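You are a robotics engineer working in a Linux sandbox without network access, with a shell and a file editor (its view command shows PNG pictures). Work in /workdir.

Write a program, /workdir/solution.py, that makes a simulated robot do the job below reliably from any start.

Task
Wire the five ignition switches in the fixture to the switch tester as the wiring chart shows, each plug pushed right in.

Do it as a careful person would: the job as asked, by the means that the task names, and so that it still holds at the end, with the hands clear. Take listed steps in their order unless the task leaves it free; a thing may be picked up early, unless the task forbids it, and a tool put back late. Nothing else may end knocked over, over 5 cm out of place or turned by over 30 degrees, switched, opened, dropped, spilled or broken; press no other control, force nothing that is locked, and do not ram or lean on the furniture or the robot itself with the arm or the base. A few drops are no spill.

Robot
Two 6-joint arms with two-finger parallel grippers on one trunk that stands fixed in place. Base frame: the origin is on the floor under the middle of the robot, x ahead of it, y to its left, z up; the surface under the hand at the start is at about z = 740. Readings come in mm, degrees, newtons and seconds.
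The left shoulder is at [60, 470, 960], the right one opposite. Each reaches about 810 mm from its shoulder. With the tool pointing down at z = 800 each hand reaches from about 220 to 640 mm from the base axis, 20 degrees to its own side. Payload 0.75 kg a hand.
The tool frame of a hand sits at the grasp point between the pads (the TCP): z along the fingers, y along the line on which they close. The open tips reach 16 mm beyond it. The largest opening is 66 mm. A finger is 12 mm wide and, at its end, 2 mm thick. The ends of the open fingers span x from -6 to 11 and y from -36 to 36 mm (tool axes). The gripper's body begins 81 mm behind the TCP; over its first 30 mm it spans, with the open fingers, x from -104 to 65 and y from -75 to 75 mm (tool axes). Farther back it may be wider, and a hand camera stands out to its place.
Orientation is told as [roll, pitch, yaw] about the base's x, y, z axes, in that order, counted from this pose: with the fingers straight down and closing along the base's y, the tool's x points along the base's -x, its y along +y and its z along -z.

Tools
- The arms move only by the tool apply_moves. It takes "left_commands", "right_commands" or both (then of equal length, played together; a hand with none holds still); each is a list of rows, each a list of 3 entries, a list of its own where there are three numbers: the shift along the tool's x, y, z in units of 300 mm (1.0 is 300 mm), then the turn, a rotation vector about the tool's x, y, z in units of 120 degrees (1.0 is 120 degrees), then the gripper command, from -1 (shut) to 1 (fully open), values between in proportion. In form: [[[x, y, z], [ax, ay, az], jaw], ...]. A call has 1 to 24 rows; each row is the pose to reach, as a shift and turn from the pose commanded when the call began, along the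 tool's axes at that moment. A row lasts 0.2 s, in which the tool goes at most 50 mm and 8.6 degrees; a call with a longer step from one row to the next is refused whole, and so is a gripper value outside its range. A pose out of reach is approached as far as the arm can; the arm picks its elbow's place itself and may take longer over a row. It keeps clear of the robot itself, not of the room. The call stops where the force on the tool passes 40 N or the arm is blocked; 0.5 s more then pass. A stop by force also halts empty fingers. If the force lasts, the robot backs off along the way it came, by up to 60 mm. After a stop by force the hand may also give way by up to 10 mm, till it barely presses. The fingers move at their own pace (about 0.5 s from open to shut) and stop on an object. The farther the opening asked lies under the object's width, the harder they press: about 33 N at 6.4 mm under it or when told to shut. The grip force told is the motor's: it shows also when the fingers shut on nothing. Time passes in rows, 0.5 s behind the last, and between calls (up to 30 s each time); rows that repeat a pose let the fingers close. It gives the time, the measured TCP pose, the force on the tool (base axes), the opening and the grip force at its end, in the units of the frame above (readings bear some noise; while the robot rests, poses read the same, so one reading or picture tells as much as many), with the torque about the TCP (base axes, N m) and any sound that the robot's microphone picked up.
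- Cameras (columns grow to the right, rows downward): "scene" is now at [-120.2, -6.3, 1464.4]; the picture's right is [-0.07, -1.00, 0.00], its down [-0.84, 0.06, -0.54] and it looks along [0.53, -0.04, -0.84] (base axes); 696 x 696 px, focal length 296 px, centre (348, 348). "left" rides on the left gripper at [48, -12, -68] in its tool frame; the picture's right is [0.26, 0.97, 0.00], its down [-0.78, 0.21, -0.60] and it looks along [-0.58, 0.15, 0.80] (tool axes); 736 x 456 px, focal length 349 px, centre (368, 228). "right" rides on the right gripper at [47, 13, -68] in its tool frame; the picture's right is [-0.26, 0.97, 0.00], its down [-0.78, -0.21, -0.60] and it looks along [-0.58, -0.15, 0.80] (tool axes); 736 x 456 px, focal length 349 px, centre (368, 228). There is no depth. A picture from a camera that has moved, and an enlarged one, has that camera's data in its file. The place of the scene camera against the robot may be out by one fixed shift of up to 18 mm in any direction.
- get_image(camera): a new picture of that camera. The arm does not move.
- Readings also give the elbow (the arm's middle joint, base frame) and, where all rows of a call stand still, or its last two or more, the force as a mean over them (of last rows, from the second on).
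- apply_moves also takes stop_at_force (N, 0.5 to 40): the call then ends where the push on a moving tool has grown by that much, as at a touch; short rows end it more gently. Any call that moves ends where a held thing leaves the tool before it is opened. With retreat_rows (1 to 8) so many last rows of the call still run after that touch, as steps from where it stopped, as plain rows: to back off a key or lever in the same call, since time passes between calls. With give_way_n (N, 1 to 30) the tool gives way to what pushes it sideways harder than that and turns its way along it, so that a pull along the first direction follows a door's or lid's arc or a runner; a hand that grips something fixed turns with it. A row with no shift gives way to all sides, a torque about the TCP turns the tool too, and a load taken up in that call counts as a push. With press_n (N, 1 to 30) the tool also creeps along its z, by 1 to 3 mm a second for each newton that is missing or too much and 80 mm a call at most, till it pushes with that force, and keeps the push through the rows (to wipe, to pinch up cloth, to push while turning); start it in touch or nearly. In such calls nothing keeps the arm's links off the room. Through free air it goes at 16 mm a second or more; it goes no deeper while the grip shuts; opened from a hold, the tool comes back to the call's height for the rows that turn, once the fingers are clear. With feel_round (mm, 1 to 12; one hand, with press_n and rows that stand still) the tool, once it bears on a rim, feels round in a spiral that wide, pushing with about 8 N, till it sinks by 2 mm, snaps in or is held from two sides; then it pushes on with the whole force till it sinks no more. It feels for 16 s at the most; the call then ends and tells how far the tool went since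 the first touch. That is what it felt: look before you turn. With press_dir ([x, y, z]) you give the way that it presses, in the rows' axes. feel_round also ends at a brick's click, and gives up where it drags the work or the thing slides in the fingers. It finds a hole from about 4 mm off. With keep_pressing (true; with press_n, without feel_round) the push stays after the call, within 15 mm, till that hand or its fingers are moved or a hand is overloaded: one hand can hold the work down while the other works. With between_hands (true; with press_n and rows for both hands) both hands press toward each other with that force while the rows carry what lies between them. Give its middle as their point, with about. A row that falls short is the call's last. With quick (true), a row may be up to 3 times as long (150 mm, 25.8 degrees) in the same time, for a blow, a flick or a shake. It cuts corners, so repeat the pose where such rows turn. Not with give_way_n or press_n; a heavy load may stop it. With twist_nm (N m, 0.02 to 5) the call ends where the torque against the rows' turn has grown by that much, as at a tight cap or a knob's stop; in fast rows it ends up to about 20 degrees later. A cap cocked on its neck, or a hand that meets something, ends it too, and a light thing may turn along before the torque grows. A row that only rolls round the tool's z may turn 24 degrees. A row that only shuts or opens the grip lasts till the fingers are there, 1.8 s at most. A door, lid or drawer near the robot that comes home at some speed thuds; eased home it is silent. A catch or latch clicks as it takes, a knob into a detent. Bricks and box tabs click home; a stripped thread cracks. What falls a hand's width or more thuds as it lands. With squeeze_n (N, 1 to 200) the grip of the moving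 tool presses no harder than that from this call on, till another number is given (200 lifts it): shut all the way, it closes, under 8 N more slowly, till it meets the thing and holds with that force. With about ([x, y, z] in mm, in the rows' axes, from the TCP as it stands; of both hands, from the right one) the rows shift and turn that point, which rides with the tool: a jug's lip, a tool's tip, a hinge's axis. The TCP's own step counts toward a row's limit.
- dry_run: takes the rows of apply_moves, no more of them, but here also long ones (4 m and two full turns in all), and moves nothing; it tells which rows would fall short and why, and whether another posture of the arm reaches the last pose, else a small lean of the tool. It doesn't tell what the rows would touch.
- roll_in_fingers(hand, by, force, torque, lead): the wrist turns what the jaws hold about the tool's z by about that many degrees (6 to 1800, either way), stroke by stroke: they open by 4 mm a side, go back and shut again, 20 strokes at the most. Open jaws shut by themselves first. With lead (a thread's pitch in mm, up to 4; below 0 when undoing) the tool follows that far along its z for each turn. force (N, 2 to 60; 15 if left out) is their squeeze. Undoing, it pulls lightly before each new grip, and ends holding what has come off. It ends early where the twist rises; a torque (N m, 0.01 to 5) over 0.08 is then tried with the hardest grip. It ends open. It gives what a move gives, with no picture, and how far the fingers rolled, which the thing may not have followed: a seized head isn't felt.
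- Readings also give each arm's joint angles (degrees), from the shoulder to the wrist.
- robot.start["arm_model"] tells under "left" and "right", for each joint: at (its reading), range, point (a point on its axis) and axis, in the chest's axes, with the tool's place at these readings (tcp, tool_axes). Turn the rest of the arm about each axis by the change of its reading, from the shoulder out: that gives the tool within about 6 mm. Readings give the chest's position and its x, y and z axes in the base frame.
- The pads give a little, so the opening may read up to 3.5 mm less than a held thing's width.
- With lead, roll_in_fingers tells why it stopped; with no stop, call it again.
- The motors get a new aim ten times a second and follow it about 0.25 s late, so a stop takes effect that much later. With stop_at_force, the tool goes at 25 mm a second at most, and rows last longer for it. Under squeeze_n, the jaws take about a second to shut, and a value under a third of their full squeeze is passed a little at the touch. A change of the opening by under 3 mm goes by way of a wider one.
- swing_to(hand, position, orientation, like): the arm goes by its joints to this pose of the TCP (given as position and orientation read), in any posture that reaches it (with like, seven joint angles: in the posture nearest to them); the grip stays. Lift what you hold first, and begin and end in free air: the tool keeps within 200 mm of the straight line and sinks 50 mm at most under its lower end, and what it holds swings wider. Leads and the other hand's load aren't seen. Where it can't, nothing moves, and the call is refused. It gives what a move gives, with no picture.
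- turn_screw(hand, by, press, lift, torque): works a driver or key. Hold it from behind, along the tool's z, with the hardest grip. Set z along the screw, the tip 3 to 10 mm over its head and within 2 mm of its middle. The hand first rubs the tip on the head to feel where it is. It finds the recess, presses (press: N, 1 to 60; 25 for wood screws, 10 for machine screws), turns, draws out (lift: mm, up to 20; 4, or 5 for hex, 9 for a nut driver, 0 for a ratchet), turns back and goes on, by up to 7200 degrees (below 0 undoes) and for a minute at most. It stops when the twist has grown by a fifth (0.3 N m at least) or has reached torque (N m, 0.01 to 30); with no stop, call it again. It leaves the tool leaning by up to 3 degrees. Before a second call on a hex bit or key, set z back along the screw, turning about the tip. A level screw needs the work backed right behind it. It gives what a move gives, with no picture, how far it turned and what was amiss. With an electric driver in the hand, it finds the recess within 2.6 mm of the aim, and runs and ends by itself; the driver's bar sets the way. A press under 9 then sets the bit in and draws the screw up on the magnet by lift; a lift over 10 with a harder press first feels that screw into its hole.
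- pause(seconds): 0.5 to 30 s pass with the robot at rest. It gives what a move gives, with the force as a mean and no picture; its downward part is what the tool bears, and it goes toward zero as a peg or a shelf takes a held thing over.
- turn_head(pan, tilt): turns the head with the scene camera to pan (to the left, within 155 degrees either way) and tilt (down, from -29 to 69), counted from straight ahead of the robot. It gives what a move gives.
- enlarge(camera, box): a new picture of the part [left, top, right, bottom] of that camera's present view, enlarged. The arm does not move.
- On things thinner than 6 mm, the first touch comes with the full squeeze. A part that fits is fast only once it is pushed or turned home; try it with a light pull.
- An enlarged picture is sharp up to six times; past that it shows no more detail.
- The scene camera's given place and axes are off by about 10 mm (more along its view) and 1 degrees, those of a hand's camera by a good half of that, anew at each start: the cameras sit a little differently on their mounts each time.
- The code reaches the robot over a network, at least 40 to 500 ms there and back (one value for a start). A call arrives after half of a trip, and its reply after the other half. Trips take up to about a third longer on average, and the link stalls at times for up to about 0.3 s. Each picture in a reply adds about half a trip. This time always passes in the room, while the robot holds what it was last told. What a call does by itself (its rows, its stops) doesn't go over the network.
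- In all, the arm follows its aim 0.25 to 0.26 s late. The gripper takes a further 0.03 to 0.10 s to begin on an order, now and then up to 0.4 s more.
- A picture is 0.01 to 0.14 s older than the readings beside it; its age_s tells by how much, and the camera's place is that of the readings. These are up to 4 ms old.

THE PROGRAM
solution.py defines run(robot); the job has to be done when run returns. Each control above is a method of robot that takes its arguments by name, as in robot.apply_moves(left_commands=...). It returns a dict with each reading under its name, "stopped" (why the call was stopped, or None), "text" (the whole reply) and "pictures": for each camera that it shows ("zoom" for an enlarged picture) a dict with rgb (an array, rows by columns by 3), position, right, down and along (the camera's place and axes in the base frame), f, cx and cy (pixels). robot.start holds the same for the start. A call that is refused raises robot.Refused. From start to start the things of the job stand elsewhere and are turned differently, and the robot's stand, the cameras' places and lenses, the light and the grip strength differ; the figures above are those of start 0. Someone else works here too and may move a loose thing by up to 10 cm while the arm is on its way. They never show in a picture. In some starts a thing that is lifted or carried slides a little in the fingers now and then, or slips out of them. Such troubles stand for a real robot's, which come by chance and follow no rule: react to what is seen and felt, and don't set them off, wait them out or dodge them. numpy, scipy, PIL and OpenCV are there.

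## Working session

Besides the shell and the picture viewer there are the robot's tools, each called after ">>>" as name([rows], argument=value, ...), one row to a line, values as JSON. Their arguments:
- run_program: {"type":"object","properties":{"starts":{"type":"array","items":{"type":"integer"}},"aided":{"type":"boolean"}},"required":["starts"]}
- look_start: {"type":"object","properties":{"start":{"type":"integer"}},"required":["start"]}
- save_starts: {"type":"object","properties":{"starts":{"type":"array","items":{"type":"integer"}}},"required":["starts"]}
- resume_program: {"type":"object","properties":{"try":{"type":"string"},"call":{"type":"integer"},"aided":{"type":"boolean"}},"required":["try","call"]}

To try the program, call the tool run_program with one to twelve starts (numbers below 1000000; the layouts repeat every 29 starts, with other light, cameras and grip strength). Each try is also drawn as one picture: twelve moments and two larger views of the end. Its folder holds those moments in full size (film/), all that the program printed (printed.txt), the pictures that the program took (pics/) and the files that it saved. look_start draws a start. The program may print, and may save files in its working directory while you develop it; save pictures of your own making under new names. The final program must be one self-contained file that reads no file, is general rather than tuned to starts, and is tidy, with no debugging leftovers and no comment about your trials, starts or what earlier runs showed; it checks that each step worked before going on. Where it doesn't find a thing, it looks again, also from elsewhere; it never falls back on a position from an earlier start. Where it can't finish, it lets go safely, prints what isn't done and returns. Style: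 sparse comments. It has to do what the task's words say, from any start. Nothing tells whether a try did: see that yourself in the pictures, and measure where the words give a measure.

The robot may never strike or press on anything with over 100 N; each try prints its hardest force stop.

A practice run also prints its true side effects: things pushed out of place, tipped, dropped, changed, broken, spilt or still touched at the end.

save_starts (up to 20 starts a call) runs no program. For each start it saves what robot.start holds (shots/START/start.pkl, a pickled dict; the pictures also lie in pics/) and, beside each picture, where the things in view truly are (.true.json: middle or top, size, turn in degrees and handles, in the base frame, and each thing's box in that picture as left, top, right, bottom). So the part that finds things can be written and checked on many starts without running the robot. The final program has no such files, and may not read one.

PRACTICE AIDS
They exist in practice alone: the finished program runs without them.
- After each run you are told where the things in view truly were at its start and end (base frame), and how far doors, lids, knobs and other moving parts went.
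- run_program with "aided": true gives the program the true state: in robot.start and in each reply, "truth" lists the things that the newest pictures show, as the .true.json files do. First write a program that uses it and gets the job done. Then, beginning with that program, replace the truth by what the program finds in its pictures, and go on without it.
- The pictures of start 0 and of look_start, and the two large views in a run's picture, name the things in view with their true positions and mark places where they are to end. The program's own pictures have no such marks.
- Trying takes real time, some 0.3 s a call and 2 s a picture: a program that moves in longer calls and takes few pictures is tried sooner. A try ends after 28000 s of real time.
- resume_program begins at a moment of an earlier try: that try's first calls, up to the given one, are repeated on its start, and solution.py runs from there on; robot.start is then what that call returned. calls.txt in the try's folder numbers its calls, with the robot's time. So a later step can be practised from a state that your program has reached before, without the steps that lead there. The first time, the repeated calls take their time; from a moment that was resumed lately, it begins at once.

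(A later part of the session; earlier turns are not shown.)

```bash
cd /workdir && cat dev/parts/a_base.py dev/parts/b_view.py dev/parts/c_plug.py
```

```text
"""Wires the five switches to the tester as the chart shows, one plug at a time."""
import itertools

import cv2
import numpy as np
from numpy.linalg import inv, norm
from scipy import ndimage
from scipy.optimize import least_squares, linear_sum_assignment
from scipy.spatial.transform import Rotation

TABLE = 740.0
X, Y, Z = np.eye(3)
DOWN = np.diag([-1.0, 1.0, -1.0])

# Plug frame: origin in the middle of the body, x toward the pin, z up.
BODY = np.array([13.0, 6.4, 6.4])
ROUNDING = 2.0
PIN_TIP = 23.0
LYING = TABLE + BODY[2]

# Panel frame: origin at the middle socket, x into the box, y to the left, z up.
SOCKET_Z = 780.0
SOCKETS = np.array([[0.0, y, 0.0] for y in (100, 50, 0, -50, -100)])
RING, DISC, DISC_OFFSET = 3.6, 8.97, np.array([0.26, 0.0, 1.9])

# log(red/green) and log(blue/green), relative to the bench top.
COLOURS = {"red": (1.15, 0.03), "yellow": (0.33, -1.3), "green": (-0.7, -0.42),
           "blue": (-0.35, 0.7), "white": (0.13, 0.11)}


class Trouble(Exception):
    """A step did not work out and has to be tried afresh."""


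# ---------------------------------------------------------------- geometry

def turn(degrees):
    return cv2.Rodrigues(np.radians(np.array(degrees, float)))[0]


def angles(rotation):
    return Rotation.from_matrix(rotation).as_rotvec(degrees=True)


def pose(point=(0, 0, 0), rotation=np.eye(3)):
    result = np.eye(4)
    result[:3, :3], result[:3, 3] = rotation, point
    return result


def place(frame, points):
    return np.asarray(points, float) @ frame[:3, :3].T + frame[:3, 3]


def shifted(frame, shift):
    return pose(shift) @ frame


def heading(frame):
    return np.degrees(np.arctan2(frame[1, 0], frame[0, 0]))


def unit(vectors):
    return vectors / np.maximum(norm(vectors, axis=-1, keepdims=True), 1e-9)


def ramp(value, low, high):
    return np.clip((value - low) / (high - low), 0, 1)


def grid(*axes):
    return np.stack(np.meshgrid(*axes, indexing="ij"), -1).reshape(-1, len(axes)).astype(float)


def in_fingers(points, gap, slack):
    """Tells which points of the tool frame lie in a finger: its tapered end or its round base."""
    x, up = points[..., 0], 16 - points[..., 2]
    side = np.abs(points[..., 1]) - gap / 2
    end = ((up > -slack) & (side < 2.5 + 0.43 * np.clip(up, 0, 48) + slack)
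           & (x > -1.4 - 0.36 * up - slack) & (x < 8.3 + 0.2 * up + slack))
    base = (np.hypot(x - 17, np.minimum(up - 62, 0)) < 8 + slack) & (side < 24 + slack)
    return (end | base) & (side > 0.1 * np.clip(up, 0, 50))


# ---------------------------------------------------------------- pictures

def camera_pose(picture):
    axes = np.array([picture[key] for key in ("right", "down", "along")]).T
    return pose(picture["position"], Rotation.from_matrix(axes).as_matrix())


def log_chroma(rgb):
    logs = np.log(cv2.GaussianBlur(rgb, (0, 0), 0.8) + 4)
    return logs[..., [0, 2]] - logs[..., [1]]


def bench_tint(picture):
    """The commonest greenish colour in a picture, which serves as white balance."""
    rgb = picture["rgb"].astype(np.float32)
    chroma = log_chroma(rgb)[rgb[..., 1] > 70]
    counts = np.histogram2d(*chroma.T, bins=60, range=[[-0.3, 0.0]] * 2)[0]
    peak = ndimage.gaussian_filter(counts, 3, mode="constant").argmax()
    return np.array(np.unravel_index(peak, counts.shape)) / 200 - 0.2975


class View:
    """A picture with its camera's pose: in the room, or in the tool frame for a hand camera."""

    def __init__(self, picture, camera, tint, gap=None):
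        self.rgb = picture["rgb"].astype(np.float32)
        self.grey = self.rgb.mean(2)
        self.f, self.centre = picture["f"], np.array([picture["cx"], picture["cy"]])
        self.camera, self.tint, self.gap = camera, tint, gap
        self.held = None
        self.maps = {}

    @property
    def eye(self):
        return self.camera[:3, 3]

    def project(self, points):
        local = (np.asarray(points, float) - self.eye) @ self.camera[:3, :3]
        return self.centre + self.f * local[..., :2] / np.maximum(local[..., 2:], 1.0)

    def on_level(self, pixels, height):
        flat = (np.asarray(pixels, float) - self.centre) / self.f
        rays = np.concatenate([flat, np.ones_like(flat[..., :1])], -1) @ self.camera[:3, :3].T
        return self.eye + rays * (height - self.eye[2]) / rays[..., 2:]

    def scale(self, point):
        """Pixels per mm at a point."""
        return self.f / max((point - self.eye) @ self.camera[:3, 2], 1.0)

    def sees(self, points, slack=1.0):
        pixels = self.project(points)
        seen = np.all((pixels > 3) & (pixels < np.array(self.grey.shape[::-1]) - 3), -1)
        if self.gap is not None:
            rays = points - self.eye
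            reach = np.minimum(norm(rays, axis=-1, keepdims=True) - 1.5, 125)
            rays = unit(rays) * reach
            for part in np.linspace(0.15, 1, 44):
                seen &= ~in_fingers(self.eye + rays * part, self.gap, slack)
                if self.held is not None and part > 0.4:
                    seen &= ~in_plug(place(inv(self.held), self.eye + rays * part), slack)
        return seen

    def likeness(self, colour):
        """For each pixel, from 0 to 1, how much it looks like a lead of that colour."""
        if colour not in self.maps:
            chroma = log_chroma(self.rgb) - self.tint.astype(np.float32)
            wanted = np.array(COLOURS[colour], np.float32)
            if colour == "white":
                like = ramp(norm(chroma - wanted, axis=2), 0.12, 0.05) * ramp(self.grey, 50, 75)
            else:
                along = chroma @ unit(wanted)
                across = np.abs(chroma @ unit(wanted[::-1] * np.float32([1, -1])))
                like = (ramp(along / norm(wanted), 0.3, 0.55) * ramp(across - 0.3 * along, 0.1, 0)
                        * ramp(self.rgb.max(2), 15, 30))
            self.maps[colour] = like.astype(np.float32)
        return self.maps[colour]

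    def clutter(self, colour):
        """The same for the coloured leads other than that one."""
        return np.max([self.likeness(other) for other in COLOURS if other not in (colour, "white")], 0)


def sample(image, pixels, order=1):
    where = [pixels[..., 1] - 0.5, pixels[..., 0] - 0.5]
    return ndimage.map_coordinates(image, where, order=order, mode="nearest")


def peaks(response, offsets):
    """The place and the height of each row's peak; a peak at a row's end has no height."""
    rows = np.arange(len(response))
    best = response.argmax(1)
    inner = np.clip(best, 1, response.shape[1] - 2)
    a, b, c = (response[rows, inner + k] for k in (-1, 0, 1))
    fraction = np.clip(0.5 * (a - c) / np.minimum(a - 2 * b + c, -1e-9), -0.5, 0.5)
    return offsets[inner] + fraction * (offsets[1] - offsets[0]), np.where(best == inner, b, 0.0)


def fit_edges(view, start, prior, spread, measure, widths, pivot=np.zeros(3)):
    """Moves a model till its edges lie on those of the picture.

    measure(pose, width) gives model points, the edge pixels found for them, their normals and
    their tolerances in pixels. Returns the pose and which of the last points agree with it.
    """
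    def posed(x):
        return prior @ pose(pivot + x[:3], turn(x[3:])) @ pose(-pivot)

    offset = pose(-pivot) @ inv(prior) @ start @ pose(pivot)
    x = np.r_[offset[:3, 3], angles(offset[:3, :3])]
    stiffness = 1 / np.square(np.asarray(spread, float))
    for width in widths:
        points, pixels, normals, tolerance = measure(posed(x), width)

        def misfit(x):
            return ((view.project(place(posed(x), points)) - pixels) * normals).sum(1) / tolerance

        for _ in range(6):
            error = misfit(x)
            slope = np.array([(misfit(x + step) - error) / 0.01 for step in np.eye(6) * 0.01]).T
            weighted = slope.T / (1 + (error / max(1.0, 2.5 * width)) ** 2)
            x = x - np.linalg.solve(weighted @ slope + np.diag(stiffness), weighted @ error + stiffness * x)
    return posed(x), points[np.abs(misfit(x)) < 2]


def image_normals(view, points, along, outward):
    """Unit normals, in the picture, of edges that run along given ways through given points."""
    pixels = view.project(points)
    normals = unit(view.project(points + 0.01 * along) - pixels)[:, ::-1] * [1, -1]
    side = ((view.project(points + 0.01 * outward) - pixels) * normals).sum(1)
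    return pixels, normals * np.sign(side)[:, None]


def find_fingers(view, gap):
    """Where the open fingers seem to be in the tool frame, or None."""
    points, along, outward = [], [], []
    for side in (-1, 1):
        front, back = np.array([[-1.38, side * (gap / 2 - 0.1), 15.85], [8.34, side * (gap / 2 - 0.1), 15.85]])
        for start, run in ((front, [-10.8, side * 3.0, -30]), (front, back - front),
                           (back + side * 2.47 * Y, [3.6, side * 7.74, -18])):
            for part in np.linspace(0.12, 0.88, 12):
                points.append(start + part * np.array(run))
                along.append(run)
                outward.append(points[-1] - [3, side * (gap / 2 + 1.5), 6])
    points, along, outward = map(np.array, (points, along, outward))
    bright = cv2.GaussianBlur(view.rgb.max(2), (0, 0), 0.6) + 30

    steps = np.arange(-14, 14.1)
    shifts = grid(steps, steps, steps[::2]) @ view.camera[:3, :3].T
    normals = 3 * image_normals(view, points, along, outward)[1]
    pixels = view.project(points + shifts[:, None])
    soft = np.log(cv2.GaussianBlur(bright, (0, 0), 1.5))
    contrast = np.minimum(sample(soft, pixels + normals, 0) - sample(soft, pixels - normals, 0), 0.6)

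    def measure(frame, width):
        pixels, normals = image_normals(view, place(frame, points), along, outward)
        offsets = np.linspace(-1, 1, 49) * (width * 4 + 2)
        profile = sample(bright, pixels[:, None] + offsets[:, None] * normals[:, None])
        step = offsets[1] - offsets[0]
        found, height = peaks(ndimage.gaussian_filter1d(profile, 0.8 / step, order=1, mode="nearest"), offsets)
        good = height / step > 4
        return points[good], (pixels + found[:, None] * normals)[good], normals[good], 0.4

    frame, agree = fit_edges(view, pose(shifts[contrast.mean(1).argmax()]), np.eye(4), [5] * 3 + [0.3] * 3,
                             measure, (2, 1, 0.4), view.eye)
    both = min((agree[:, 1] > 0).sum(), (agree[:, 1] < 0).sum())
    return frame if both >= 24 else None


# ---------------------------------------------------------------- plugs

CELL = 1.5
CELLS = grid(np.arange(170, 680, CELL), np.arange(-660, 660, CELL), [LYING]).reshape(340, 880, 3)
CORNERS = grid((-1, 1), (-1, 1), (-1, 1)) * (BODY - ROUNDING)


def sleeve_radius(x):
    return np.interp(x, (-23.01, -23, -13), (2.35, 2.65, 3.9))


def in_plug(points, slack):
    x, radial = points[..., 0], norm(points[..., 1:], axis=-1)
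    body = norm((np.abs(points) - BODY + ROUNDING).clip(0), axis=-1) < ROUNDING + slack
    return (body | ((x < 0) & (x > -45) & (radial < sleeve_radius(x) + slack))
            | ((x > 0) & (x < PIN_TIP + slack) & (radial < 2.9 + slack)))


def spread_out(count):
    return (np.arange(round(count)) + 0.5) / max(round(count), 1)


def plug_outline(eye, spacing):
    """Points, tangents and outward normals of a plug's coloured outline, seen from eye (plug frame)."""
    ahead = unit(-eye)
    right = unit(np.cross(ahead, [0.3, 0.9, 0.1]))
    rays = CORNERS - eye
    flat = np.c_[rays @ right, rays @ np.cross(ahead, right)] / (rays @ ahead)[:, None]
    hull = cv2.convexHull(flat.astype(np.float32) * 1000, returnPoints=False).ravel()
    starts, ends = CORNERS[hull], CORNERS[np.roll(hull, 1)]
    normals = unit(np.cross(starts - eye, ends - eye))
    normals *= np.sign((normals * starts).sum(1, keepdims=True))
    points, along, outward = [], [], []
    for a, b, normal, following in zip(starts, ends, normals, np.roll(normals, 1, 0)):
        for part in spread_out(norm(np.cross(b - a, ahead)) / spacing):
            points.append(a + part * (b - a) + ROUNDING * normal)
            along.append(unit(b - a))
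            outward.append(normal)
        for part in spread_out(ROUNDING * norm(following - normal) / spacing):
            outward.append(unit(normal + part * (following - normal)))
            points.append(b + ROUNDING * outward[-1])
            along.append(np.cross(outward[-1], ahead))
    for side in (-1, 1):
        normal = side * unit(np.cross(X, eye))
        for x in np.arange(-21.5, -13.5, spacing):
            points.append(x * X + sleeve_radius(x) * normal)
            along.append(unit(X + 0.125 * normal))
            outward.append(normal)
    points, along, outward = map(np.array, (points, along, outward))
    beside = points + 1.0 * outward
    rays = beside[:, None] + np.arange(-30, 30.0)[:, None] * unit(beside - eye)[:, None]
    rays[..., 0] = np.where(rays[..., 0] > BODY[0] + 1, 99, rays[..., 0])
    free = ~in_plug(rays, 0.0).any(1)
    return points[free], along[free], outward[free]


def search_plug(view, colour, frames, shifts):
    """The best of the given poses and shifts for a plug of that colour, and its score."""
    like = view.likeness(colour)
    covered = np.maximum(like, 0.5 * view.clutter(colour))
    best = (-1.0, frames[0])
    for frame in frames:
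        edge, _, outward = plug_outline(place(inv(frame), view.eye), 2.0)
        tail = grid(np.arange(-29, -13, 3), [0], [0])
        inside = place(frame, np.r_[edge - 1.8 * outward, grid((-8, 0, 8), (-3, 3), [0]), tail, tail])
        outside = place(frame, np.r_[edge + 2.0 * outward])
        if view.gap is not None and len(shifts) < 400:
            inside, outside = (p[view.sees(p)] for p in (inside, outside))
        if min(len(inside), len(outside)) < 8:
            continue
        score = (sample(covered, view.project(inside + shifts[:, None]), 0).mean(1)
                 - sample(like, view.project(outside + shifts[:, None]), 0).mean(1))
        if score.max() > best[0]:
            best = (score.max(), shifted(frame, shifts[score.argmax()]))
    return best


def fit_plug(view, colour, start, prior, spread, widths=(2.0, 1.2, 0.7, 0.4)):
    """The plug's pose from its outline, and how many mm of that outline were found."""
    like, clutter = view.likeness(colour), view.clutter(colour)
    logs = np.log(view.rgb + 25)
    scale = view.scale(start[:3, 3])
    spacing = 0.5

    def measure(frame, width):
        points, along, outward = plug_outline(place(inv(frame), view.eye), spacing)
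        seen = view.sees(place(frame, points), 0.8)
        points, along, outward = points[seen], along[seen], outward[seen]
        pixels, normals = image_normals(view, place(frame, points), along @ frame[:3, :3].T, outward @ frame[:3, :3].T)
        offsets = np.arange(-(width * scale + 3), width * scale + 3, 0.5)
        ways = normals[:, None]
        line = pixels[:, None] + offsets[:, None] * ways
        change = norm([ndimage.gaussian_filter1d(sample(logs[..., k], line), 2, order=1, mode="nearest")
                       for k in range(3)], axis=0)
        # The sides mirror their surroundings, so the colour may begin some way inside their lower edges.
        near = max(2, 0.5 * scale)
        far = np.where((np.abs(along[:, 0]) > 0.999) & (points[:, 2] < 0), max(2, 2.5 * scale), near)
        inside = np.maximum(sample(like, line - near * ways), sample(like, line - far[:, None, None] * ways))
        inside *= 1 - sample(clutter, line - near * ways)
        outside = sample(like, line + max(2.5, 0.6 * scale) * ways)
        found, height = peaks(change * inside * (1 - 0.8 * outside), offsets)
        good = height > 0.008
        return points[good], (pixels + found[:, None] * normals)[good], normals[good], max(0.12 * scale, 0.4)

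    frame, agree = fit_edges(view, start, prior, spread, measure, widths)
    return frame, len(agree) * spacing


def plugs_on_bench(view, colour, like):
    """All that looks like a lying plug in a view of the room, as (score, pose). The map is over CELLS."""
    thick = ndimage.gaussian_filter(like, 3.5)
    blobs = (thick == ndimage.maximum_filter(thick, 11)) & (thick > 0.4) & (ndimage.uniform_filter(like, 31) < 0.6)
    shifts = grid(np.arange(-9, 9.1, 1.5), np.arange(-9, 9.1, 1.5), [0])
    found = []
    for centre in CELLS[blobs][np.argsort(-thick[blobs])[:10]]:
        score, frame = search_plug(view, colour, [pose(centre, turn(a * Z)) for a in range(0, 360, 20)], shifts)
        frames = [frame @ pose(rotation=turn(a * Z) @ turn(roll * X)) for a in range(-12, 13, 4) for roll in (0, 45)]
        score, frame = search_plug(view, colour, frames, shifts / 4)
        found.append((score, pose(frame[:3, 3], turn(heading(frame) * Z))))
    return found
```

```bash
cd /workdir && cat dev/parts/d_panel.py dev/parts/e_arm.py
```

```text
# ---------------------------------------------------------------- panels and chart

def face_points(left, top, width, height, per_mm):
    """A grid over a panel's face, as seen from the front."""
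    rows, columns = np.mgrid[:int(height * per_mm), :int(width * per_mm)] / per_mm
    return np.dstack([np.full_like(rows, DISC_OFFSET[0]), left - columns, top - rows])


def detail(image):
    logs = np.log(image + 20)
    return np.tanh(6 * (cv2.GaussianBlur(logs, (0, 0), 0.8) - cv2.GaussianBlur(logs, (0, 0), 2.5)))


def find_rings(view):
    """Pixels of the thin light rings on dark ground in a view of the room."""
    points = face_points(200, 130, 400, 260, 2) + view.on_level(np.array(view.grey.shape[::-1]) / 2, SOCKET_Z)
    pixels = view.project(points)
    face = np.log(sample(cv2.GaussianBlur(view.grey, (0, 0), 0.5), pixels) + 30)

    def at(radius, angle):
        shift = np.float32([[1, 0, 2 * radius * np.cos(angle)], [0, 1, 2 * radius * np.sin(angle)]])
        return cv2.warpAffine(face, shift, face.shape[::-1], borderMode=cv2.BORDER_REPLICATE)

    ridges, grounds = [], []
    for angle in np.radians(np.arange(0, 360, 30)):
        grounds.append(np.maximum(at(RING - 1.9, angle), at(RING + 1.9, angle)))
        ridges.append(np.max([at(RING + slack, angle) for slack in (-0.4, 0, 0.4)], 0) - grounds[-1])
    score = np.sort(ridges, 0)[1:7].mean(0)
    hits = (score == ndimage.maximum_filter(score, 21)) & (score > 0.15) & (np.ptp(grounds, axis=0) < 0.45)
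    return pixels[hits & view.sees(points)]


def socket_rows(spots):
    """The pose and the length of each row of five evenly spaced spots that faces the robot."""
    rows = []
    for a, b in itertools.permutations(spots, 2):
        if 185 < norm(a - b) < 220 and a[1] - b[1] > 160:
            misses = [norm(spots - (a + (b - a) * k / 4), axis=1).min() for k in (1, 2, 3)]
            frame = pose((a + b) / 2, turn(np.degrees(np.arctan2(b[0] - a[0], a[1] - b[1])) * Z))
            if sorted(misses)[1] < 4 and all(norm(frame[:3, 3] - row[:3, 3]) > 100 for row, _ in rows):
                rows.append((frame, norm(a - b)))
    return rows


class Panel:
    """The front of the fixture or the tester: five sockets, each under its label."""

    def __init__(self, frame):
        self.frame = frame
        self.taken = {}  # for each socket with a plug in it, how far that plug is short of home
        around = np.radians(np.arange(0, 360, 10))
        self.spokes = np.c_[0 * around, np.cos(around), np.sin(around)]
        self.label_edges = np.zeros((0, 3)), np.zeros((0, 3))
        self.labels = self.template = self.light = None

    def seat(self, index, short=0.0, aside=0.0, up=0.0):
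        """The pose of a plug that is right in a socket, or that far off it."""
        return self.frame @ pose(SOCKETS[index] + [0.5 - BODY[0] - short, aside, up])

    def learn(self, view, frame):
        """Takes the look of the face and the outlines of its labels from a clear view."""
        face = sample(view.grey, view.project(place(frame, face_points(125, 32, 250, 44, 3))))
        self.template = detail(ndimage.uniform_filter(face, 3)[::3, ::3])
        self.labels, edges, normals = [], [], []
        for socket in SOCKETS:
            points = face_points(11, 32, 22, 19.5, 5) + socket
            patch = ndimage.gaussian_filter(sample(view.grey, view.project(place(frame, points))), 1.0)
            low, high = np.percentile(patch, (4, 96))
            self.light = np.median(patch) > (low + high) / 2
            ink = (patch > (low + high) / 2) != self.light
            self.labels.append(ink)
            down, right = np.gradient(patch)
            slope = np.hypot(down, right) + 1e-6
            rim = ink & ~ndimage.binary_erosion(ink) & view.sees(place(frame, points), 3.0)
            brighter = np.dstack([0 * slope, -right / slope, -down / slope])
            exact = points + brighter * (((low + high) / 2 - patch) / slope / 5).clip(-0.3, 0.3)[..., None]
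            edges.append(exact[rim][::4])
            normals.append(brighter[rim][::4])
        self.label_edges = np.concatenate(edges), np.concatenate(normals)

    def search(self, view, frame, reach):
        """Slides the learnt face over the picture, by up to reach; returns the pose that matches best."""
        points = face_points(125 + reach, 32 + reach, 250 + 2 * reach, 44 + 2 * reach, 1)
        template = self.template.copy()
        for index in self.taken:
            template[20:, 12 + 50 * index:38 + 50 * index] = 0
        coarse = place(frame, points[::2, ::2])
        seen = view.sees(coarse, 2.0)
        if not seen.any():
            return frame
        clear = np.zeros(view.grey.shape, np.float32)
        columns, rows = view.project(coarse[seen]).astype(int).T
        clear[rows, columns] = 1
        size = int(3 * view.scale(coarse[seen].mean(0))) + 2
        clear = cv2.erode(cv2.dilate(clear, np.ones((size, size))), np.ones((2 * size, 2 * size)))
        centre = np.average(place(inv(frame), coarse[seen]), 0, norm(coarse[seen] - view.eye, axis=1) ** -2) * Y
        away = place(frame, centre) - view.eye
        grey = cv2.GaussianBlur(view.grey, (0, 0), 0.3 * size / 3)
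        depths, rolls, yaws = (np.arange(-count, count + 1) * step for count, step in (
            (int(min(reach / norm(away), 0.3) / 0.03), 0.03), (reach // 18, 2.5), (reach // 40, 6)))
        best = (-np.inf, frame)
        for depth, roll, yaw in itertools.product(depths, rolls, yaws):
            trial = shifted(frame, away * depth) @ pose(centre, turn([roll, 0, yaw])) @ pose(-centre)
            pixels = (view.project(place(trial, points)) - 0.5).astype(np.float32)
            face = cv2.remap(grey, pixels, None, cv2.INTER_LINEAR, borderMode=cv2.BORDER_REPLICATE)
            match = cv2.matchTemplate(detail(face) * cv2.remap(clear, pixels, None, 0), template, cv2.TM_CCORR)
            _, score, _, (column, row) = cv2.minMaxLoc(match)
            if score > best[0]:
                best = (score, trial @ pose([0, reach - column, reach - row]))
        return best[1]

    def model(self, labels=True):
        """Points on the free sockets' rings and discs and on the labels, their normals, and which are rings."""
        free = [socket for index, socket in enumerate(SOCKETS) if index not in self.taken]
        rings = [socket + RING * self.spokes for socket in free]
        discs = [socket + DISC_OFFSET + DISC * self.spokes for socket in free]
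        edges, normals = self.label_edges if labels else (np.zeros((0, 3)), np.zeros((0, 3)))
        points = np.concatenate(rings + discs + [edges])
        outward = np.concatenate([self.spokes] * (2 * len(free)) + [normals])
        return points, outward, np.arange(len(points)) < len(free) * len(self.spokes)

    def in_sight(self, view, frame):
        return view.sees(place(frame, self.model()[0]), 1.5).sum()

    def fit(self, view, start, prior, spread, pivot=np.zeros(3), labels=True):
        """The face's pose from rings, discs and labels, and the model points that were found."""
        model, outward, is_ring = self.model(labels)

        def measure(frame, width):
            points, ways = place(frame, model), outward @ frame[:3, :3].T
            pixels, normals = image_normals(view, points, np.cross(frame[:3, 0], ways), ways)
            scale = view.f / norm(points - view.eye, axis=1).mean()
            offsets = np.arange(-(width * scale + 3), width * scale + 3, 0.4)
            profile = sample(view.grey, pixels[:, None] + offsets[:, None] * normals[:, None])
            blur = max(0.8, 0.2 * scale) / 0.4
            step = ndimage.gaussian_filter1d(profile, blur, order=1, mode="nearest") * blur
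            ridge = -ndimage.gaussian_filter1d(profile, blur, order=2, mode="nearest", truncate=6) * blur ** 2
            found, height = peaks(np.where(is_ring[:, None], ridge, step), offsets)
            good = (height > 2.0) & view.sees(points, 1.5)
            return model[good], (pixels + found[:, None] * normals)[good], normals[good], max(0.15 * scale, 0.35)

        return fit_edges(view, start, prior, spread, measure, (2.0, 1.2, 0.6, 0.35), pivot)

    def plug_depth(self, view, frame, index, colour):
        """How far a plug of that colour is short of home in a socket; None if it isn't in it."""
        seat = frame @ inv(self.frame) @ self.seat(index)
        frames = [seat @ pose(rotation=turn(roll * X)) for roll in range(-45, 45, 15)]
        score, start = search_plug(view, colour, frames, np.arange(-9, 1.1)[:, None] * seat[:3, 0])
        if score < 0.55:
            return None
        seen, found = fit_plug(view, colour, start, start, [3, 0.2, 0.15, 10, 1.5, 1.5], (1.0, 0.6, 0.4))
        note(f'  depth {colour} {score:.2f} {found:.0f}', place(inv(seat), seen[:3, 3]), angles(seat[:3, :3].T @ seen[:3, :3]))
        return -place(inv(seat), seen[:3, 3])[0] if found > 25 else None


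def glyph_shape(ink):
    rows, columns = np.nonzero(ink)
    ink = ink[rows.min():rows.max() + 1, columns.min():columns.max() + 1].astype(np.float32)
    shape = cv2.GaussianBlur(cv2.resize(ink, (20, 24), interpolation=cv2.INTER_AREA), (0, 0), 1.0).ravel()
    return unit(shape - shape.mean())


def read_chart(view, fixture, tester):
    """For each colour, its socket on the fixture and on the tester; None if the chart can't be read."""
    bars = {}
    for colour in COLOURS:
        if colour == "white":
            continue
        parts, count = ndimage.label(ndimage.binary_closing(view.likeness(colour) > 0.5, iterations=2))
        for box, index in zip(ndimage.find_objects(parts), range(1, count + 1)):
            pixels = np.argwhere(parts[box] == index)[:, ::-1] + [box[1].start, box[0].start]
            length = np.ptp(pixels[:, 0])
            if length < 100 or not 0.02 < len(pixels) / length ** 2 < 0.1:
                continue
            line = np.polyfit(*pixels.T, 1)
            ends = np.array([[x, np.polyval(line, x)] for x in (pixels[:, 0].min(), pixels[:, 0].max())])
            if view.on_level(ends.mean(0), TABLE)[0] > tester.frame[0, 3] + 90:
                bars[colour] = ends
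    if len(bars) < 4:
        return None

    # Straighten the chart: the bars become 200 px long and their rows 32 px apart.
    order = sorted(bars, key=lambda colour: bars[colour][0, 1])
    ends = np.array([bars[colour] for colour in order])
    gaps = np.diff(ends[:, :, 1].mean(1))
    rows = np.r_[0, np.cumsum(np.round(gaps / gaps.min()))].astype(int).tolist()
    goal = np.array([[[60, 64 + 32 * row], [260, 64 + 32 * row]] for row in rows], float)
    warp = cv2.findHomography(ends.reshape(-1, 2), goal.reshape(-1, 2) * 2)[0]
    chart = cv2.warpPerspective(view.grey, warp, (640, 480), borderMode=cv2.BORDER_REPLICATE)
    ink = chart < 0.6 * ndimage.maximum_filter(ndimage.uniform_filter(chart, 5), 41)
    parts, count = ndimage.label(ink)
    glyphs = [{}, {}]
    for box, index in zip(ndimage.find_objects(parts), range(1, count + 1)):
        height, width = (side.stop - side.start for side in box)
        y, x = ((side.stop + side.start) / 4 for side in box)
        if 36 < height < 64 and 12 < width < 70 and (12 < x < 55 or 265 < x < 308):
            glyphs[int(x > 160)][int(round((y - 60) / 32))] = glyph_shape(parts[box] == index)
    lines = sorted(glyphs[0].keys() & glyphs[1].keys())
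    spare = [row for row in lines if row not in rows]
    if len(lines) != 5 or len(spare) != 1:
        return None

    sockets = []
    for column, panel in zip(glyphs, (fixture, tester)):
        match = np.array([[column[row] @ glyph_shape(label) for label in panel.labels] for row in rows + spare])
        chosen = linear_sum_assignment(-match)[1]
        if match[range(5), chosen].min() < 0.5:
            return None
        sockets.append(chosen.tolist())
    return dict(zip(order + ["white"], zip(*sockets)))


# ---------------------------------------------------------------- arms

JOINTS = [0, 1, 3, 4, 5, 6]
# A joint moves only once its command is this many degrees past the middle of its dead band.
FRICTION = np.array([0.28, 0.78, 0.3, 0.2, 0.2, 0.28])
SAG = np.array([0.0, -0.3, 0.0, 0.0, 0.0, 0.0])
OPEN = 66.0


class Arm:
    """One arm. Its poses are true ones: the readings plus a bias for each joint and a local offset."""

    def __init__(self, robot, side):
        self.robot, self.side = robot, side
        self.sign = 1 if side == "left" else -1
        start, model = robot.start, robot.start["arm_model"][side]
        chest = pose(start["chest position"], Rotation.from_matrix(np.array(start["chest axes"]).T).as_matrix())
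        self.zero, self.range = np.array(model["at"])[JOINTS], np.array(model["range"])[JOINTS]
        self.axes = unit(np.array(model["axis"])[JOINTS]) @ chest[:3, :3].T
        self.pivots = place(chest, np.array(model["point"])[JOINTS])
        self.rest = chest @ pose(model["tcp"], Rotation.from_matrix(np.array(model["tool_axes"]).T).as_matrix())
        self.bias, self.offset = np.zeros(6), np.zeros(3)
        self.opening = OPEN
        self.sounds, self.parked = [], False
        self.take_readings(start)
        self.aim = self.joints.copy()
        picture = start["pictures"][side]
        self.mount = inv(self.reading) @ camera_pose(picture)
        self.tint = bench_tint(picture)

    def forward(self, joints):
        """The tool's pose, and the Jacobian (mm and degrees for each degree)."""
        frame, axes, pivots = np.eye(4), [], []
        for axis, pivot, angle in zip(self.axes, self.pivots, joints - self.zero):
            axes.append(frame[:3, :3] @ axis)
            pivots.append(place(frame, pivot))
            rotation = turn(axis * angle)
            frame = frame @ pose(pivot - rotation @ pivot, rotation)
        frame = frame @ self.rest
        return frame, np.r_[np.radians(np.cross(axes, frame[:3, 3] - np.array(pivots))).T, np.array(axes).T]

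    def inverse(self, goal, joints):
        """Joint angles near the given ones for a pose; None where there are none."""
        weight = np.array([1, 1, 1, 3.0, 3, 3])
        for _ in range(40):
            frame, jacobian = self.forward(joints)
            error = np.r_[goal[:3, 3] - frame[:3, 3], angles(goal[:3, :3] @ frame[:3, :3].T)] * weight
            if norm(error) < 0.01:
                return joints
            jacobian = jacobian * weight[:, None]
            step = np.linalg.solve(jacobian.T @ jacobian + 1e-3 * np.eye(6), jacobian.T @ error)
            joints = joints + step * min(1.0, 20 / np.abs(step).max())
        return None

    def solve(self, goal):
        """Joint angles for a true pose, with the elbow up and the wrist bent down; None if out of reach."""
        goal = shifted(goal, -self.offset)
        reach = goal[:3, 3] - 200 * goal[:3, 2] - self.pivots[1]
        waist = -self.sign * np.degrees(np.arctan2(reach[1], reach[0]))
        seed = np.array([waist, 30, 90, 0, 60, 0.0])
        seed[5] = -angles(self.forward(seed)[0][:3, :3].T @ goal[:3, :3]) @ self.rest[:3, :3].T @ -self.axes[5]
        joints = self.inverse(goal, seed)
        if joints is None:
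            return None
        joints = (joints - self.bias + 180) % 360 - 180
        return joints if joints[4] > 0 else None

    def room_to_spare(self, goal):
        """Degrees between a pose and the nearest joint limit or straight wrist or elbow."""
        joints = self.solve(goal)
        if joints is None:
            return -99.0
        return min((joints - self.range[:, 0]).min(), (self.range[:, 1] - joints).min(), joints[4] - 14, joints[2] - 20)

    @property
    def tool(self):
        return shifted(self.forward(self.joints + self.bias)[0], self.offset)

    def locate(self, seen, known):
        """Takes note that a point seen in the tool frame lies at a known place."""
        self.offset = self.offset + known - place(self.tool, seen)

    def take_readings(self, reply):
        side = self.side
        rotation = Rotation.from_euler("xyz", reply[side + "_orientation"], degrees=True).as_matrix() @ DOWN
        self.reading = pose(reply[side + "_position"], rotation)
        rounded = np.array(reply[side + "_joint angles"])[JOINTS]
        exact = self.inverse(self.reading, rounded)
        self.joints = rounded if exact is None else exact
        self.gap = reply[side + "_finger_gap"]
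        self.force = np.array(reply[side + "_contact_force"])
        self.sounds += [line for line in reply["text"].splitlines() if line.startswith("heard")]

    def heard(self, sound):
        return any(sound in line for line in self.sounds)

    def play(self, aims, opening=None):
        """Commands a series of joint aims. Opening is in mm; 0 grips."""
        self.opening = self.opening if opening is None else opening
        self.parked = False
        jaw = float(np.clip(2 * self.opening / OPEN - 1, -1, 1))
        frames = [self.forward(aim)[0] for aim in [self.aim, *aims]]
        steps = [inv(a) @ b for a, b in zip(frames, frames[1:])]
        counts = [int(max(norm(step[:3, 3]) / 47, norm(angles(step[:3, :3])) / 8.2)) + 1 for step in steps]
        aims = [a + (b - a) * (k + 1) / count for a, b, count in zip([self.aim, *aims], aims, counts)
                for k in range(count)]
        for first in range(0, len(aims), 24):
            part = aims[first:first + 24]
            back = inv(self.forward(self.aim)[0])
            steps = [back @ self.forward(aim)[0] for aim in part]
            rows = [[(step[:3, 3] / 300).tolist(), (angles(step[:3, :3]) / 120).tolist(), jaw] for step in steps]
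            reply = self.robot.apply_moves(**{self.side + "_commands": rows})
            self.take_readings(reply)
            self.aim = part[-1]
            if reply["stopped"] or "out of reach" in reply["text"]:
                self.aim = self.joints.copy()
                raise Trouble(f"the {self.side} arm was stopped: {reply['stopped'] or 'out of reach'}")

    def path(self, start, goal, pace):
        """Joint angles that take the TCP straight from one set of them to another."""
        first, last = self.forward(start)[0], self.forward(goal)[0]
        count = int(np.ceil(max(norm(last[:3, 3] - first[:3, 3]) / pace, 0.01,
                                norm(angles(first[:3, :3].T @ last[:3, :3])) / 7.5, abs(goal[5] - start[5]) / 9)))
        path = []
        for part in np.arange(1, count + 1) / count:
            blend = start + part * (goal - start)
            wanted = pose(first[:3, 3] + part * (last[:3, 3] - first[:3, 3]), self.forward(blend)[0][:3, :3])
            joints = self.inverse(wanted, blend)
            path.append(blend if joints is None or np.abs(joints - blend).max() > 25 else joints)
        return path

    def move(self, *goals, opening=None, pace=35.0, hold=1, free=True):
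        """Goes through poses, leading each joint by what its friction will hold back.

        Where the move ends in free air, the joints' lag also shows how the command has drifted.
        """
        path = [self.joints]
        for goal in goals:
            joints = self.solve(goal)
            if joints is None:
                raise Trouble(f"the {self.side} arm can't reach that far")
            path += self.path(path[-1], joints, pace)
        at, lead, aims = self.joints, self.aim - self.joints - SAG, []
        for joints in path[1:]:
            goes = np.abs(joints - at) > 0.07
            lead = np.where(goes, np.sign(joints - at) * FRICTION, lead)
            at = np.where(goes, joints, at)
            aims.append(joints + SAG + lead)
        self.play(aims + aims[-1:] * hold, opening)
        if free:
            lag = self.aim - self.joints - SAG
            slid = np.ptp(path, axis=0) > 0.4
            self.aim = self.aim + 0.5 * (np.where(slid, lead, lag.clip(-FRICTION, FRICTION)) - lag)

    def relax(self):
        """Takes the push off whatever the hand bears on."""
        self.play([self.joints + SAG + 0.5 * (self.aim - self.joints - SAG).clip(-FRICTION, FRICTION)] * 2)

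    def set_opening(self, opening):
        self.play([self.aim] * 3, opening)

    def look(self, around=None, half_height=0):
        """A picture from the hand; enlarged round a point of the tool frame if one is given."""
        if around is None:
            picture = self.robot.get_image(camera=self.side)["pictures"][self.side]
        else:
            whole = self.robot.start["pictures"][self.side]
            size = np.array(whole["rgb"].shape[1::-1])
            local = place(inv(self.mount), around)
            half = size / size[1] * half_height
            middle = np.clip([whole["cx"], whole["cy"]] + whole["f"] * local[:2] / local[2], half, size - half)
            box = np.r_[middle - half, middle + half].round().astype(int).tolist()
            picture = self.robot.enlarge(camera=self.side, box=box)["pictures"]["zoom"]
        return View(picture, self.mount, self.tint, self.gap)

    def calibrate(self, picture=None):
        """Finds how the camera sits on its mount from where the open fingers show."""
        view = self.look() if picture is None else View(picture, self.mount, self.tint)
        fingers = find_fingers(view, OPEN)
        if fingers is not None:
            self.mount = inv(fingers) @ self.mount
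        return fingers is not None
```

```bash
cd /workdir && cat dev/parts/f_survey.py dev/parts/g_grasp.py
```

```text
# ---------------------------------------------------------------- the workplace

TILT = 27.0
BIAS_SPREAD = np.array([0.8, 0.7, 0.7, 3.5, 3.0, 2.5])


def tool_rotation(yaw=0.0, tilt=TILT, lean=0.0):
    """Fingers down, tilted toward the heading yaw, and leant about that heading."""
    return turn(yaw * Z) @ turn(lean * X) @ turn(-tilt * Y) @ DOWN


def park(arm):
    arm.move(pose([290, 430 * arm.sign, 1000], tool_rotation(0, 10)), pace=45, hold=0)
    arm.parked = True


class Bench:
    """Where the boxes stand and how the scene camera and the arms err, from all that was seen so far."""

    def __init__(self, robot, arms):
        self.robot, self.arms = robot, arms
        self.picture = robot.start["pictures"]["scene"]
        self.tint = bench_tint(self.picture)
        self.correction = np.eye(4)
        self.panels, self.chart, self.leads = [], None, {}
        self.scene_sightings, self.hand_sightings = [], []

    def look(self, centre, radius):
        whole = View(self.picture, camera_pose(self.picture) @ self.correction, self.tint)
        size = whole.grey.shape[0]
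        half = min(size / 2, radius * whole.scale(np.array(centre, float)))
        middle = np.clip(whole.project(centre), half, size - half)
        box = np.r_[middle - half, middle + half].round().astype(int).tolist()
        picture = self.robot.enlarge(camera="scene", box=box)["pictures"]["zoom"]
        return View(picture, camera_pose(picture) @ self.correction, self.tint)

    def find_panels(self, ahead, radius):
        """Finds the fixture, with its light labels, and the tester, with its dark ones."""
        spots, found = [], {}
        for y in (230, 0, -230):
            view = self.look([ahead, y, SOCKET_Z], radius)
            spots += [spot for spot in view.on_level(find_rings(view), SOCKET_Z)
                      if all(norm(spot - other) > 10 for other in spots)]
        for frame, length in socket_rows(np.array(spots)):
            view, panel = self.look(frame[:3, 3] + 10 * Z, 150), Panel(frame)
            start = shifted(frame, (frame[:3, 3] - view.eye) * (200 / length - 1))
            seen, agree = panel.fit(view, start, start, [30, 30, 30, 1.5, 0.01, 1.5], labels=False)
            if len(agree) > 180:
                panel.learn(view, seen)
                found[panel.light] = panel, (view, view.camera.copy(), view.project(place(seen, SOCKETS)))
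        if len(found) == 2:
            self.panels, self.scene_sightings = zip(found[False], found[True])
            self.adjust()
        return len(found) == 2

    def adjust(self):
        """Fits the scene camera's error, the boxes' places and the joints' biases to all sightings."""
        def apply(x):
            self.correction = pose(x[:3], turn(x[3:6]))
            for panel, part in zip(self.panels, x[6:12].reshape(2, 3)):
                panel.frame = pose([*part[:2], SOCKET_Z], turn(part[2] * Z))
            for arm, bias in zip(self.arms, x[12:].reshape(2, 6)):
                arm.bias = bias.copy()

        def misfit(x):
            apply(x)
            errors = [x[:3] / 14, x[3:6] / 0.8, x[12:] / np.tile(BIAS_SPREAD, 2)]
            for panel, (view, camera, pixels) in zip(self.panels, self.scene_sightings):
                view.camera = camera @ self.correction
                errors.append((view.project(place(panel.frame, SOCKETS)) - pixels).ravel() / 0.7)
            for arm, joints, panel, seen, point, doubt in self.hand_sightings:
                face = arm.forward(joints + arm.bias)[0] @ seen
                errors += [(place(face, point) - place(panel.frame, point)) / 1.5,
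                           np.degrees(face[:3, 1] - panel.frame[:3, 1]) / doubt]
            return np.concatenate(errors)

        start = np.concatenate([self.correction[:3, 3], angles(self.correction[:3, :3])]
                               + [[*panel.frame[:2, 3], heading(panel.frame)] for panel in self.panels]
                               + [arm.bias for arm in self.arms])
        apply(least_squares(misfit, start, method="lm").x)

    def sight(self, arm, panel, view, reach, learn=True):
        """Finds a face in a hand's view and corrects that arm by it. Returns the face in the tool frame."""
        prior = inv(arm.tool) @ panel.frame
        start = panel.search(view, prior, reach) if reach else prior
        spread = [30, 30, 30, 4, 0.05, 4] if learn else [1.5, 4, 4, 0.2, 0.05, 0.1]
        seen, agree = panel.fit(view, start, prior, spread, place(inv(prior), np.zeros(3)))
        if len(agree) < max(50, 0.55 * panel.in_sight(view, seen)):
            return None
        point = agree.mean(0)
        if learn:
            self.hand_sightings.append((arm, arm.joints, panel, seen, point, 0.3 + 15 / (agree[:, 1].std() + 1)))
            self.adjust()
        arm.locate(place(seen, point), place(panel.frame, point))
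        return seen

    def inspect(self, arm, panel):
        """Looks at a face from several sides, which shows how that arm's joints err."""
        found = 0
        for back, aside, height, yaw, tilt in ((125, 0, 125, 0, 32), (110, -40, 115, 35, 15), (115, 70, 85, -25, 42),
                                               (150, 30, 140, 0, 25), (150, -30, 150, 15, 30), (110, 0, 150, 0, 15)):
            goal = panel.frame @ pose([-back, aside * arm.sign, height], tool_rotation(yaw * arm.sign, tilt))
            if found < 3 and arm.room_to_spare(goal) > 3:
                arm.move(goal, opening=10)
                found += self.sight(arm, panel, arm.look(), 60) is not None
        arm.offset = np.zeros(3)
        park(arm)
        if not found:
            raise Trouble(f"the {arm.side} camera did not find the sockets")

    def survey(self):
        if not any(self.find_panels(*region) for region in ((500, 175), (560, 190), (440, 190), (520, 240))):
            raise Trouble("the fixture and the tester were not found")
        middle = np.mean([panel.frame[:3, 3] for panel in self.panels], 0)
        for aside, radius in ((0, 270), (0, 380), (120, 280), (-120, 280), (0, 320)):
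            self.chart = self.chart or read_chart(self.look(middle + [190, aside, 150], radius), *self.panels)
        if not self.chart:
            raise Trouble("the chart could not be read")
        for panel in self.panels:
            self.inspect(self.arm_for(panel), panel)

    def arm_for(self, panel):
        return self.arms[int(panel.frame[1, 3] < np.mean([other.frame[1, 3] for other in self.panels]))]

    def check_sockets(self):
        """Sees which plugs are in their sockets, and how deep."""
        for side, panel in enumerate(self.panels):
            view = self.look(panel.frame[:3, 3], 150)
            frame = panel.fit(view, panel.frame, panel.frame, [0.01, 1, 1, 0.2, 0.01, 0.01])[0]
            depths = {sockets[side]: panel.plug_depth(view, frame, sockets[side], colour)
                      for colour, sockets in self.chart.items()}
            panel.taken = {index: short for index, short in depths.items() if short is not None}

    def overview(self, regions=((380, 250, 330), (380, -250, 330))):
        """Maps the leads on the bench. Returns, for each colour, the poses of its lying plugs, plainest first."""
        views = [self.look([x, y, TABLE], radius) for x, y, radius in regions]
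        bare, in_front = np.ones((2, *CELLS.shape[:2]), bool)
        for panel, other in itertools.permutations(self.panels):
            local = place(inv(panel.frame), CELLS)
            bare &= (local[..., 0] < 0) | (np.abs(local[..., 1]) > 140 + 0.5 * local[..., 0])
            in_front &= (local[..., 0] < 0) | (norm(local, axis=2) > norm(CELLS - other.frame[:3, 3], axis=2))
        plugs = {}
        for colour in COLOURS:
            maps = [sample(view.likeness(colour), view.project(CELLS)) * view.sees(CELLS) * bare for view in views]
            self.leads[colour] = np.max(maps, 0)
            parts, _ = ndimage.label(ndimage.maximum_filter(self.leads[colour] > 0.4, 15))
            lengths = [0] + [max(side.stop - side.start for side in box) for box in ndimage.find_objects(parts)]
            doubt = 0.15 * (CELL * np.array(lengths) < 130)[parts] + 0.3 * ~in_front
            found = [(score - on_map(doubt, plug[None, :3, 3])[0], plug)
                     for view, like in zip(views, maps) for score, plug in plugs_on_bench(view, colour, like)]
            known = [panel.seat(index) for panel, index in zip(self.panels, self.chart[colour]) if index in panel.taken]
            plugs[colour] = []
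            for score, plug in sorted(found, key=lambda item: -item[0]):
                spots = [views[0].on_level(views[0].project(other[:3, 3]), LYING) for other in known]
                if score > 0.55 and len(known) < 2 and all(25 < norm(plug[:3, 3] - spot) < 620 for spot in spots):
                    known.append(plug)
                    plugs[colour].append(plug)
                    if score < 0.9: note(f'  weak {colour} {score:.2f}', plug[:3, 3])
        return plugs

    def clutter(self, colour):
        """A map over CELLS of all leads but one."""
        return np.max([like for other, like in self.leads.items() if other != colour], 0)


def on_map(values, points):
    cells = (points[..., :2] - CELLS[0, 0, :2]) / CELL
    return ndimage.map_coordinates(values, [cells[..., 0], cells[..., 1]], order=1)


# ---------------------------------------------------------------- picking up

# Where a well held plug lies in the tool frame.
WELL_HELD = pose([3.9, 0, 10.9], tool_rotation().T)


def box_points(low, high, step=12.0):
    return grid(*(np.linspace(a, b, int((b - a) / step) + 2) for a, b in zip(low, high)))


def finger_points(opening, ups):
    return np.array([[x, side * (opening / 2 + thick), 16 - up] for up in ups for side in (-1, 1)
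                     for x in (-1.4 - 0.36 * up, 8.3 + 0.2 * up) for thick in (0, 2.5 + 0.43 * min(up, 48))])


HAND = np.concatenate([box_points((-24, -76, -112), (24, 76, -78)), box_points((-104, -25, -150), (-20, 25, -95), 25),
                       box_points((24, -26, -100), (66, 26, -63), 20), box_points((-35, -35, -210), (35, 35, -112), 35)])
FIXTURE = [((0, -135, -60), (90, 135, 35)), ((22, -116, 0), (68, 116, 74))]
TESTER = [((0, -135, -60), (90, 135, 75))]
WIRED = [((-40, -7, -7), (0, 7, 7)), ((-62, -5, -16), (-40, 5, 0))]


def clearance(bench, tool, opening):
    """The least distance from the hand to the boxes and to the plugs that are in them."""
    points = place(tool, np.r_[HAND, finger_points(opening, range(0, 91, 10))])
    least = np.inf
    for panel, boxes in zip(bench.panels, (FIXTURE, TESTER)):
        local = place(inv(panel.frame), points)
        for low, high in boxes + [box + SOCKETS[index] for index in panel.taken for box in WIRED]:
            beyond = np.maximum(np.subtract(low, local), local - high)
            least = min(least, (norm(beyond.clip(0), axis=1) + beyond.max(1).clip(None, 0)).min())
    return least


def attitude(plug):
    """A plug's roll, counted from its nearest flat side, and its pitch."""
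    roll, pitch, _ = Rotation.from_matrix(plug[:3, :3]).as_euler("xyz", degrees=True)
    return (roll + 45) % 90 - 45, pitch


class Grasp:
    """The tool's pose round a lying plug, with the fingertips down on what the plug lies on."""

    def __init__(self, plug, yaw, tilt, lean):
        rotation = tool_rotation(heading(plug) + yaw, tilt, lean)
        self.up = turn((heading(plug) + yaw) * Z) @ turn(lean * X) @ Z
        self.narrow = 15 + 0.1 * abs((lean - attitude(plug)[0] + 45) % 90 - 45) + 0.15 * abs(yaw)
        self.wide = self.narrow + 8
        tool = pose(plug[:3, 3] - rotation @ WELL_HELD[:3, 3], rotation)
        spare = place(tool, finger_points(self.narrow, [0]))[:, 2].min() - (plug[2, 3] - BODY[2])
        self.tool = shifted(tool, -self.up * min(spare, 0) / self.up[2])

    def above(self, height):
        return shifted(self.tool, height * self.up)


def plan_grasp(bench, arm, plug):
    """The plainest grasp that the arm reaches and that keeps clear of the boxes, or None."""
    roll, pitch = attitude(plug)
    square = np.clip(TILT - pitch, 18, 38)
    options = sorted((abs(yaw) / 10 + yaw ** 2 / 300 + abs(lean) / 6 + abs(tilt) / 3
                      + max(0, abs((lean - roll + 45) % 90 - 45) - 24) / 3, yaw, tilt, lean)
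                     for yaw in range(-30, 31, 6) for tilt in (0, -6, 7) for lean in range(-42, 43, 6))
    least, best = 40, None
    for cost, yaw, tilt, lean in options:
        if cost >= least:
            break
        grasp = Grasp(plug, yaw, square + tilt, lean)
        room = min(clearance(bench, grasp.tool, grasp.narrow), clearance(bench, grasp.above(6), grasp.wide))
        cost += 0.5 * max(0, 11 - room) + 3 * max(0, 5 - room)
        if cost < least:
            spare = min(arm.room_to_spare(shifted(grasp.tool, up * Z)) for up in (0, 70))
            cost += 0.5 * max(0, 8 - spare)
            if spare > 2 and cost < least:
                least, best = cost, grasp
                best.info = (round(cost, 1), round(room), yaw, tilt, lean)
    return best


def find_lying(arm, colour, plug, reach):
    """Looks from the hand for a lying plug near where it is expected, and returns its pose."""
    view, tool = arm.look(), arm.tool
    steps = np.arange(-1, 1.01, 1 / 14) * reach
    frames = [inv(tool) @ shifted(plug, up * Z) @ pose(rotation=turn(yaw * Z))
              for yaw in (-24, -12, 0, 12, 24) for up in (-8, 0, 8, 18)]
    score, frame = search_plug(view, colour, frames, grid(steps, steps, [0]) @ tool[:3, :3])
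    ray = frame[:3, 3] - view.eye
    level = pose(view.eye + ray * (plug[2, 3] - place(tool, view.eye)[2]) / (tool[2, :3] @ ray), frame[:3, :3])
    fits = [fit_plug(view, colour, start @ pose(rotation=turn(roll * X)), level, [8, 8, 3, 15, 4, 10])
            for start in (level, frame) for roll in (0, -30, 30)]
    frame, found = max(fits, key=lambda fit: fit[1])
    note(f'  lying {score:.2f} {found:.0f}', place(tool, frame[:3, 3]) - plug[:3, 3], angles(plug[:3, :3].T @ (tool @ frame)[:3, :3]))
    if score < 0.5 or found < 28:
        raise Trouble(f"the {colour} plug is not where it was")
    return tool @ frame


def find_held(arm, colour, expected):
    """The pose of the plug in the fingers."""
    if arm.gap < 8:
        raise Trouble(f"the {colour} plug is not in the fingers")
    view = arm.look(expected[:3, 3], 90)
    steps = np.arange(-7, 7.1)
    fits = []
    for pitch in (0, -15, 15):
        frames = [expected @ pose(rotation=turn((pitch + more) * Y)) for more in (0, -5, 5)]
        _, frame = search_plug(view, colour, frames, grid(steps, [0], steps))
        square = pose(frame[:3, 3] * [1, 0, 1], WELL_HELD[:3, :3])
        fits.append(fit_plug(view, colour, frame, square, [5, 0.15, 5, 0.5, 6, 0.5]))
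    frame, found = max(fits, key=lambda fit: fit[1])
    note(f'  held {found:.0f}', place(inv(WELL_HELD), frame[:3, 3]), angles(WELL_HELD[:3, :3].T @ frame[:3, :3]), 'gap', arm.gap)
    if found < 22:
        raise Trouble(f"the {colour} plug was not seen in the fingers")
    return frame


def pick(bench, arm, colour, plug):
    """Picks a plug up and returns its pose in the tool frame."""
    def planned():
        grasp = plan_grasp(bench, arm, plug)
        if grasp is None:
            raise Trouble(f"the {arm.side} hand can't get at the {colour} plug")
        return grasp

    arm.offset = np.zeros(3)
    grasp = planned()
    hover = shifted(grasp.tool, 60 * Z - 40 * plug[:3, 0])
    arm.move(shifted(hover, 70 * Z), hover, opening=grasp.wide, pace=45)
    seen = find_lying(arm, colour, plug, 35)
    arm.offset = (plug - seen)[:3, 3].clip(-6, 6)
    plug = shifted(seen, arm.offset)
    grasp = planned()
    arm.move(shifted(grasp.above(10), 18 * Z - 8 * plug[:3, 0]), opening=grasp.wide, pace=20)
    plug = find_lying(arm, colour, plug, 12)
    grasp = planned()

    # The fingers narrow above any cable that lies beside the plug, and only then go right down.
    arm.move(grasp.above(18), grasp.above(12), grasp.above(5), opening=grasp.wide, pace=7)
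    note('  grasp', *grasp.info, 'err', (arm.tool - grasp.above(5))[:3, 3] @ plug[:3, :3], arm.force)
    arm.set_opening(grasp.narrow)
    arm.move(grasp.above(-1.5), pace=4, free=False)
    note('  down', arm.gap, 'err', (arm.tool - grasp.tool)[:3, 3] @ plug[:3, :3], arm.force)
    arm.set_opening(0)
    expected = pose(place(inv(arm.tool), plug[:3, 3]) * [1, 0, 1], WELL_HELD[:3, :3])
    away = -X * max(0, 30 - clearance(bench, grasp.tool, grasp.wide))
    arm.move(shifted(grasp.tool, 45 * Z + away), pace=20)
    return find_held(arm, colour, expected)


def put_down(bench, arm, colour, held, side):
    """Lays the held plug on a bare patch in front of a box."""
    panel, sign = bench.panels[side], bench.arm_for(bench.panels[side]).sign
    here = arm.tool @ held
    busy = ndimage.gaussian_filter(bench.clutter(colour), 16)
    spots = grid(np.arange(250, panel.frame[0, 3] - 100, 10), sign * np.arange(40, 400, 10), [LYING + 1.5])
    outward = sign * (spots[:, 1] - here[1, 3])
    costs = 4000 * on_map(busy, spots) + norm(spots - here[:3, 3], axis=1) + 2 * outward.clip(0)
    for spot, yaw in itertools.product(spots[np.argsort(costs)], (70, 45, 90)):
        tool = pose(rotation=tool_rotation(yaw * sign))
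        tool = shifted(tool, spot - place(tool, held[:3, 3]))
        tool = shifted(tool, Z * max(0, TABLE + 1 - place(tool, finger_points(13, [0]))[:, 2].min()))
        if min(arm.room_to_spare(shifted(tool, up * Z)) for up in (0, 60)) > 5 and clearance(bench, tool, 30) > 25:
            note('  put down', spot, yaw)
            arm.move(shifted(arm.tool, [-25, 0, 15]), shifted(tool, 55 * Z), shifted(tool, 15 * Z), pace=30)
            arm.move(tool, pace=6, free=False)
            return
```

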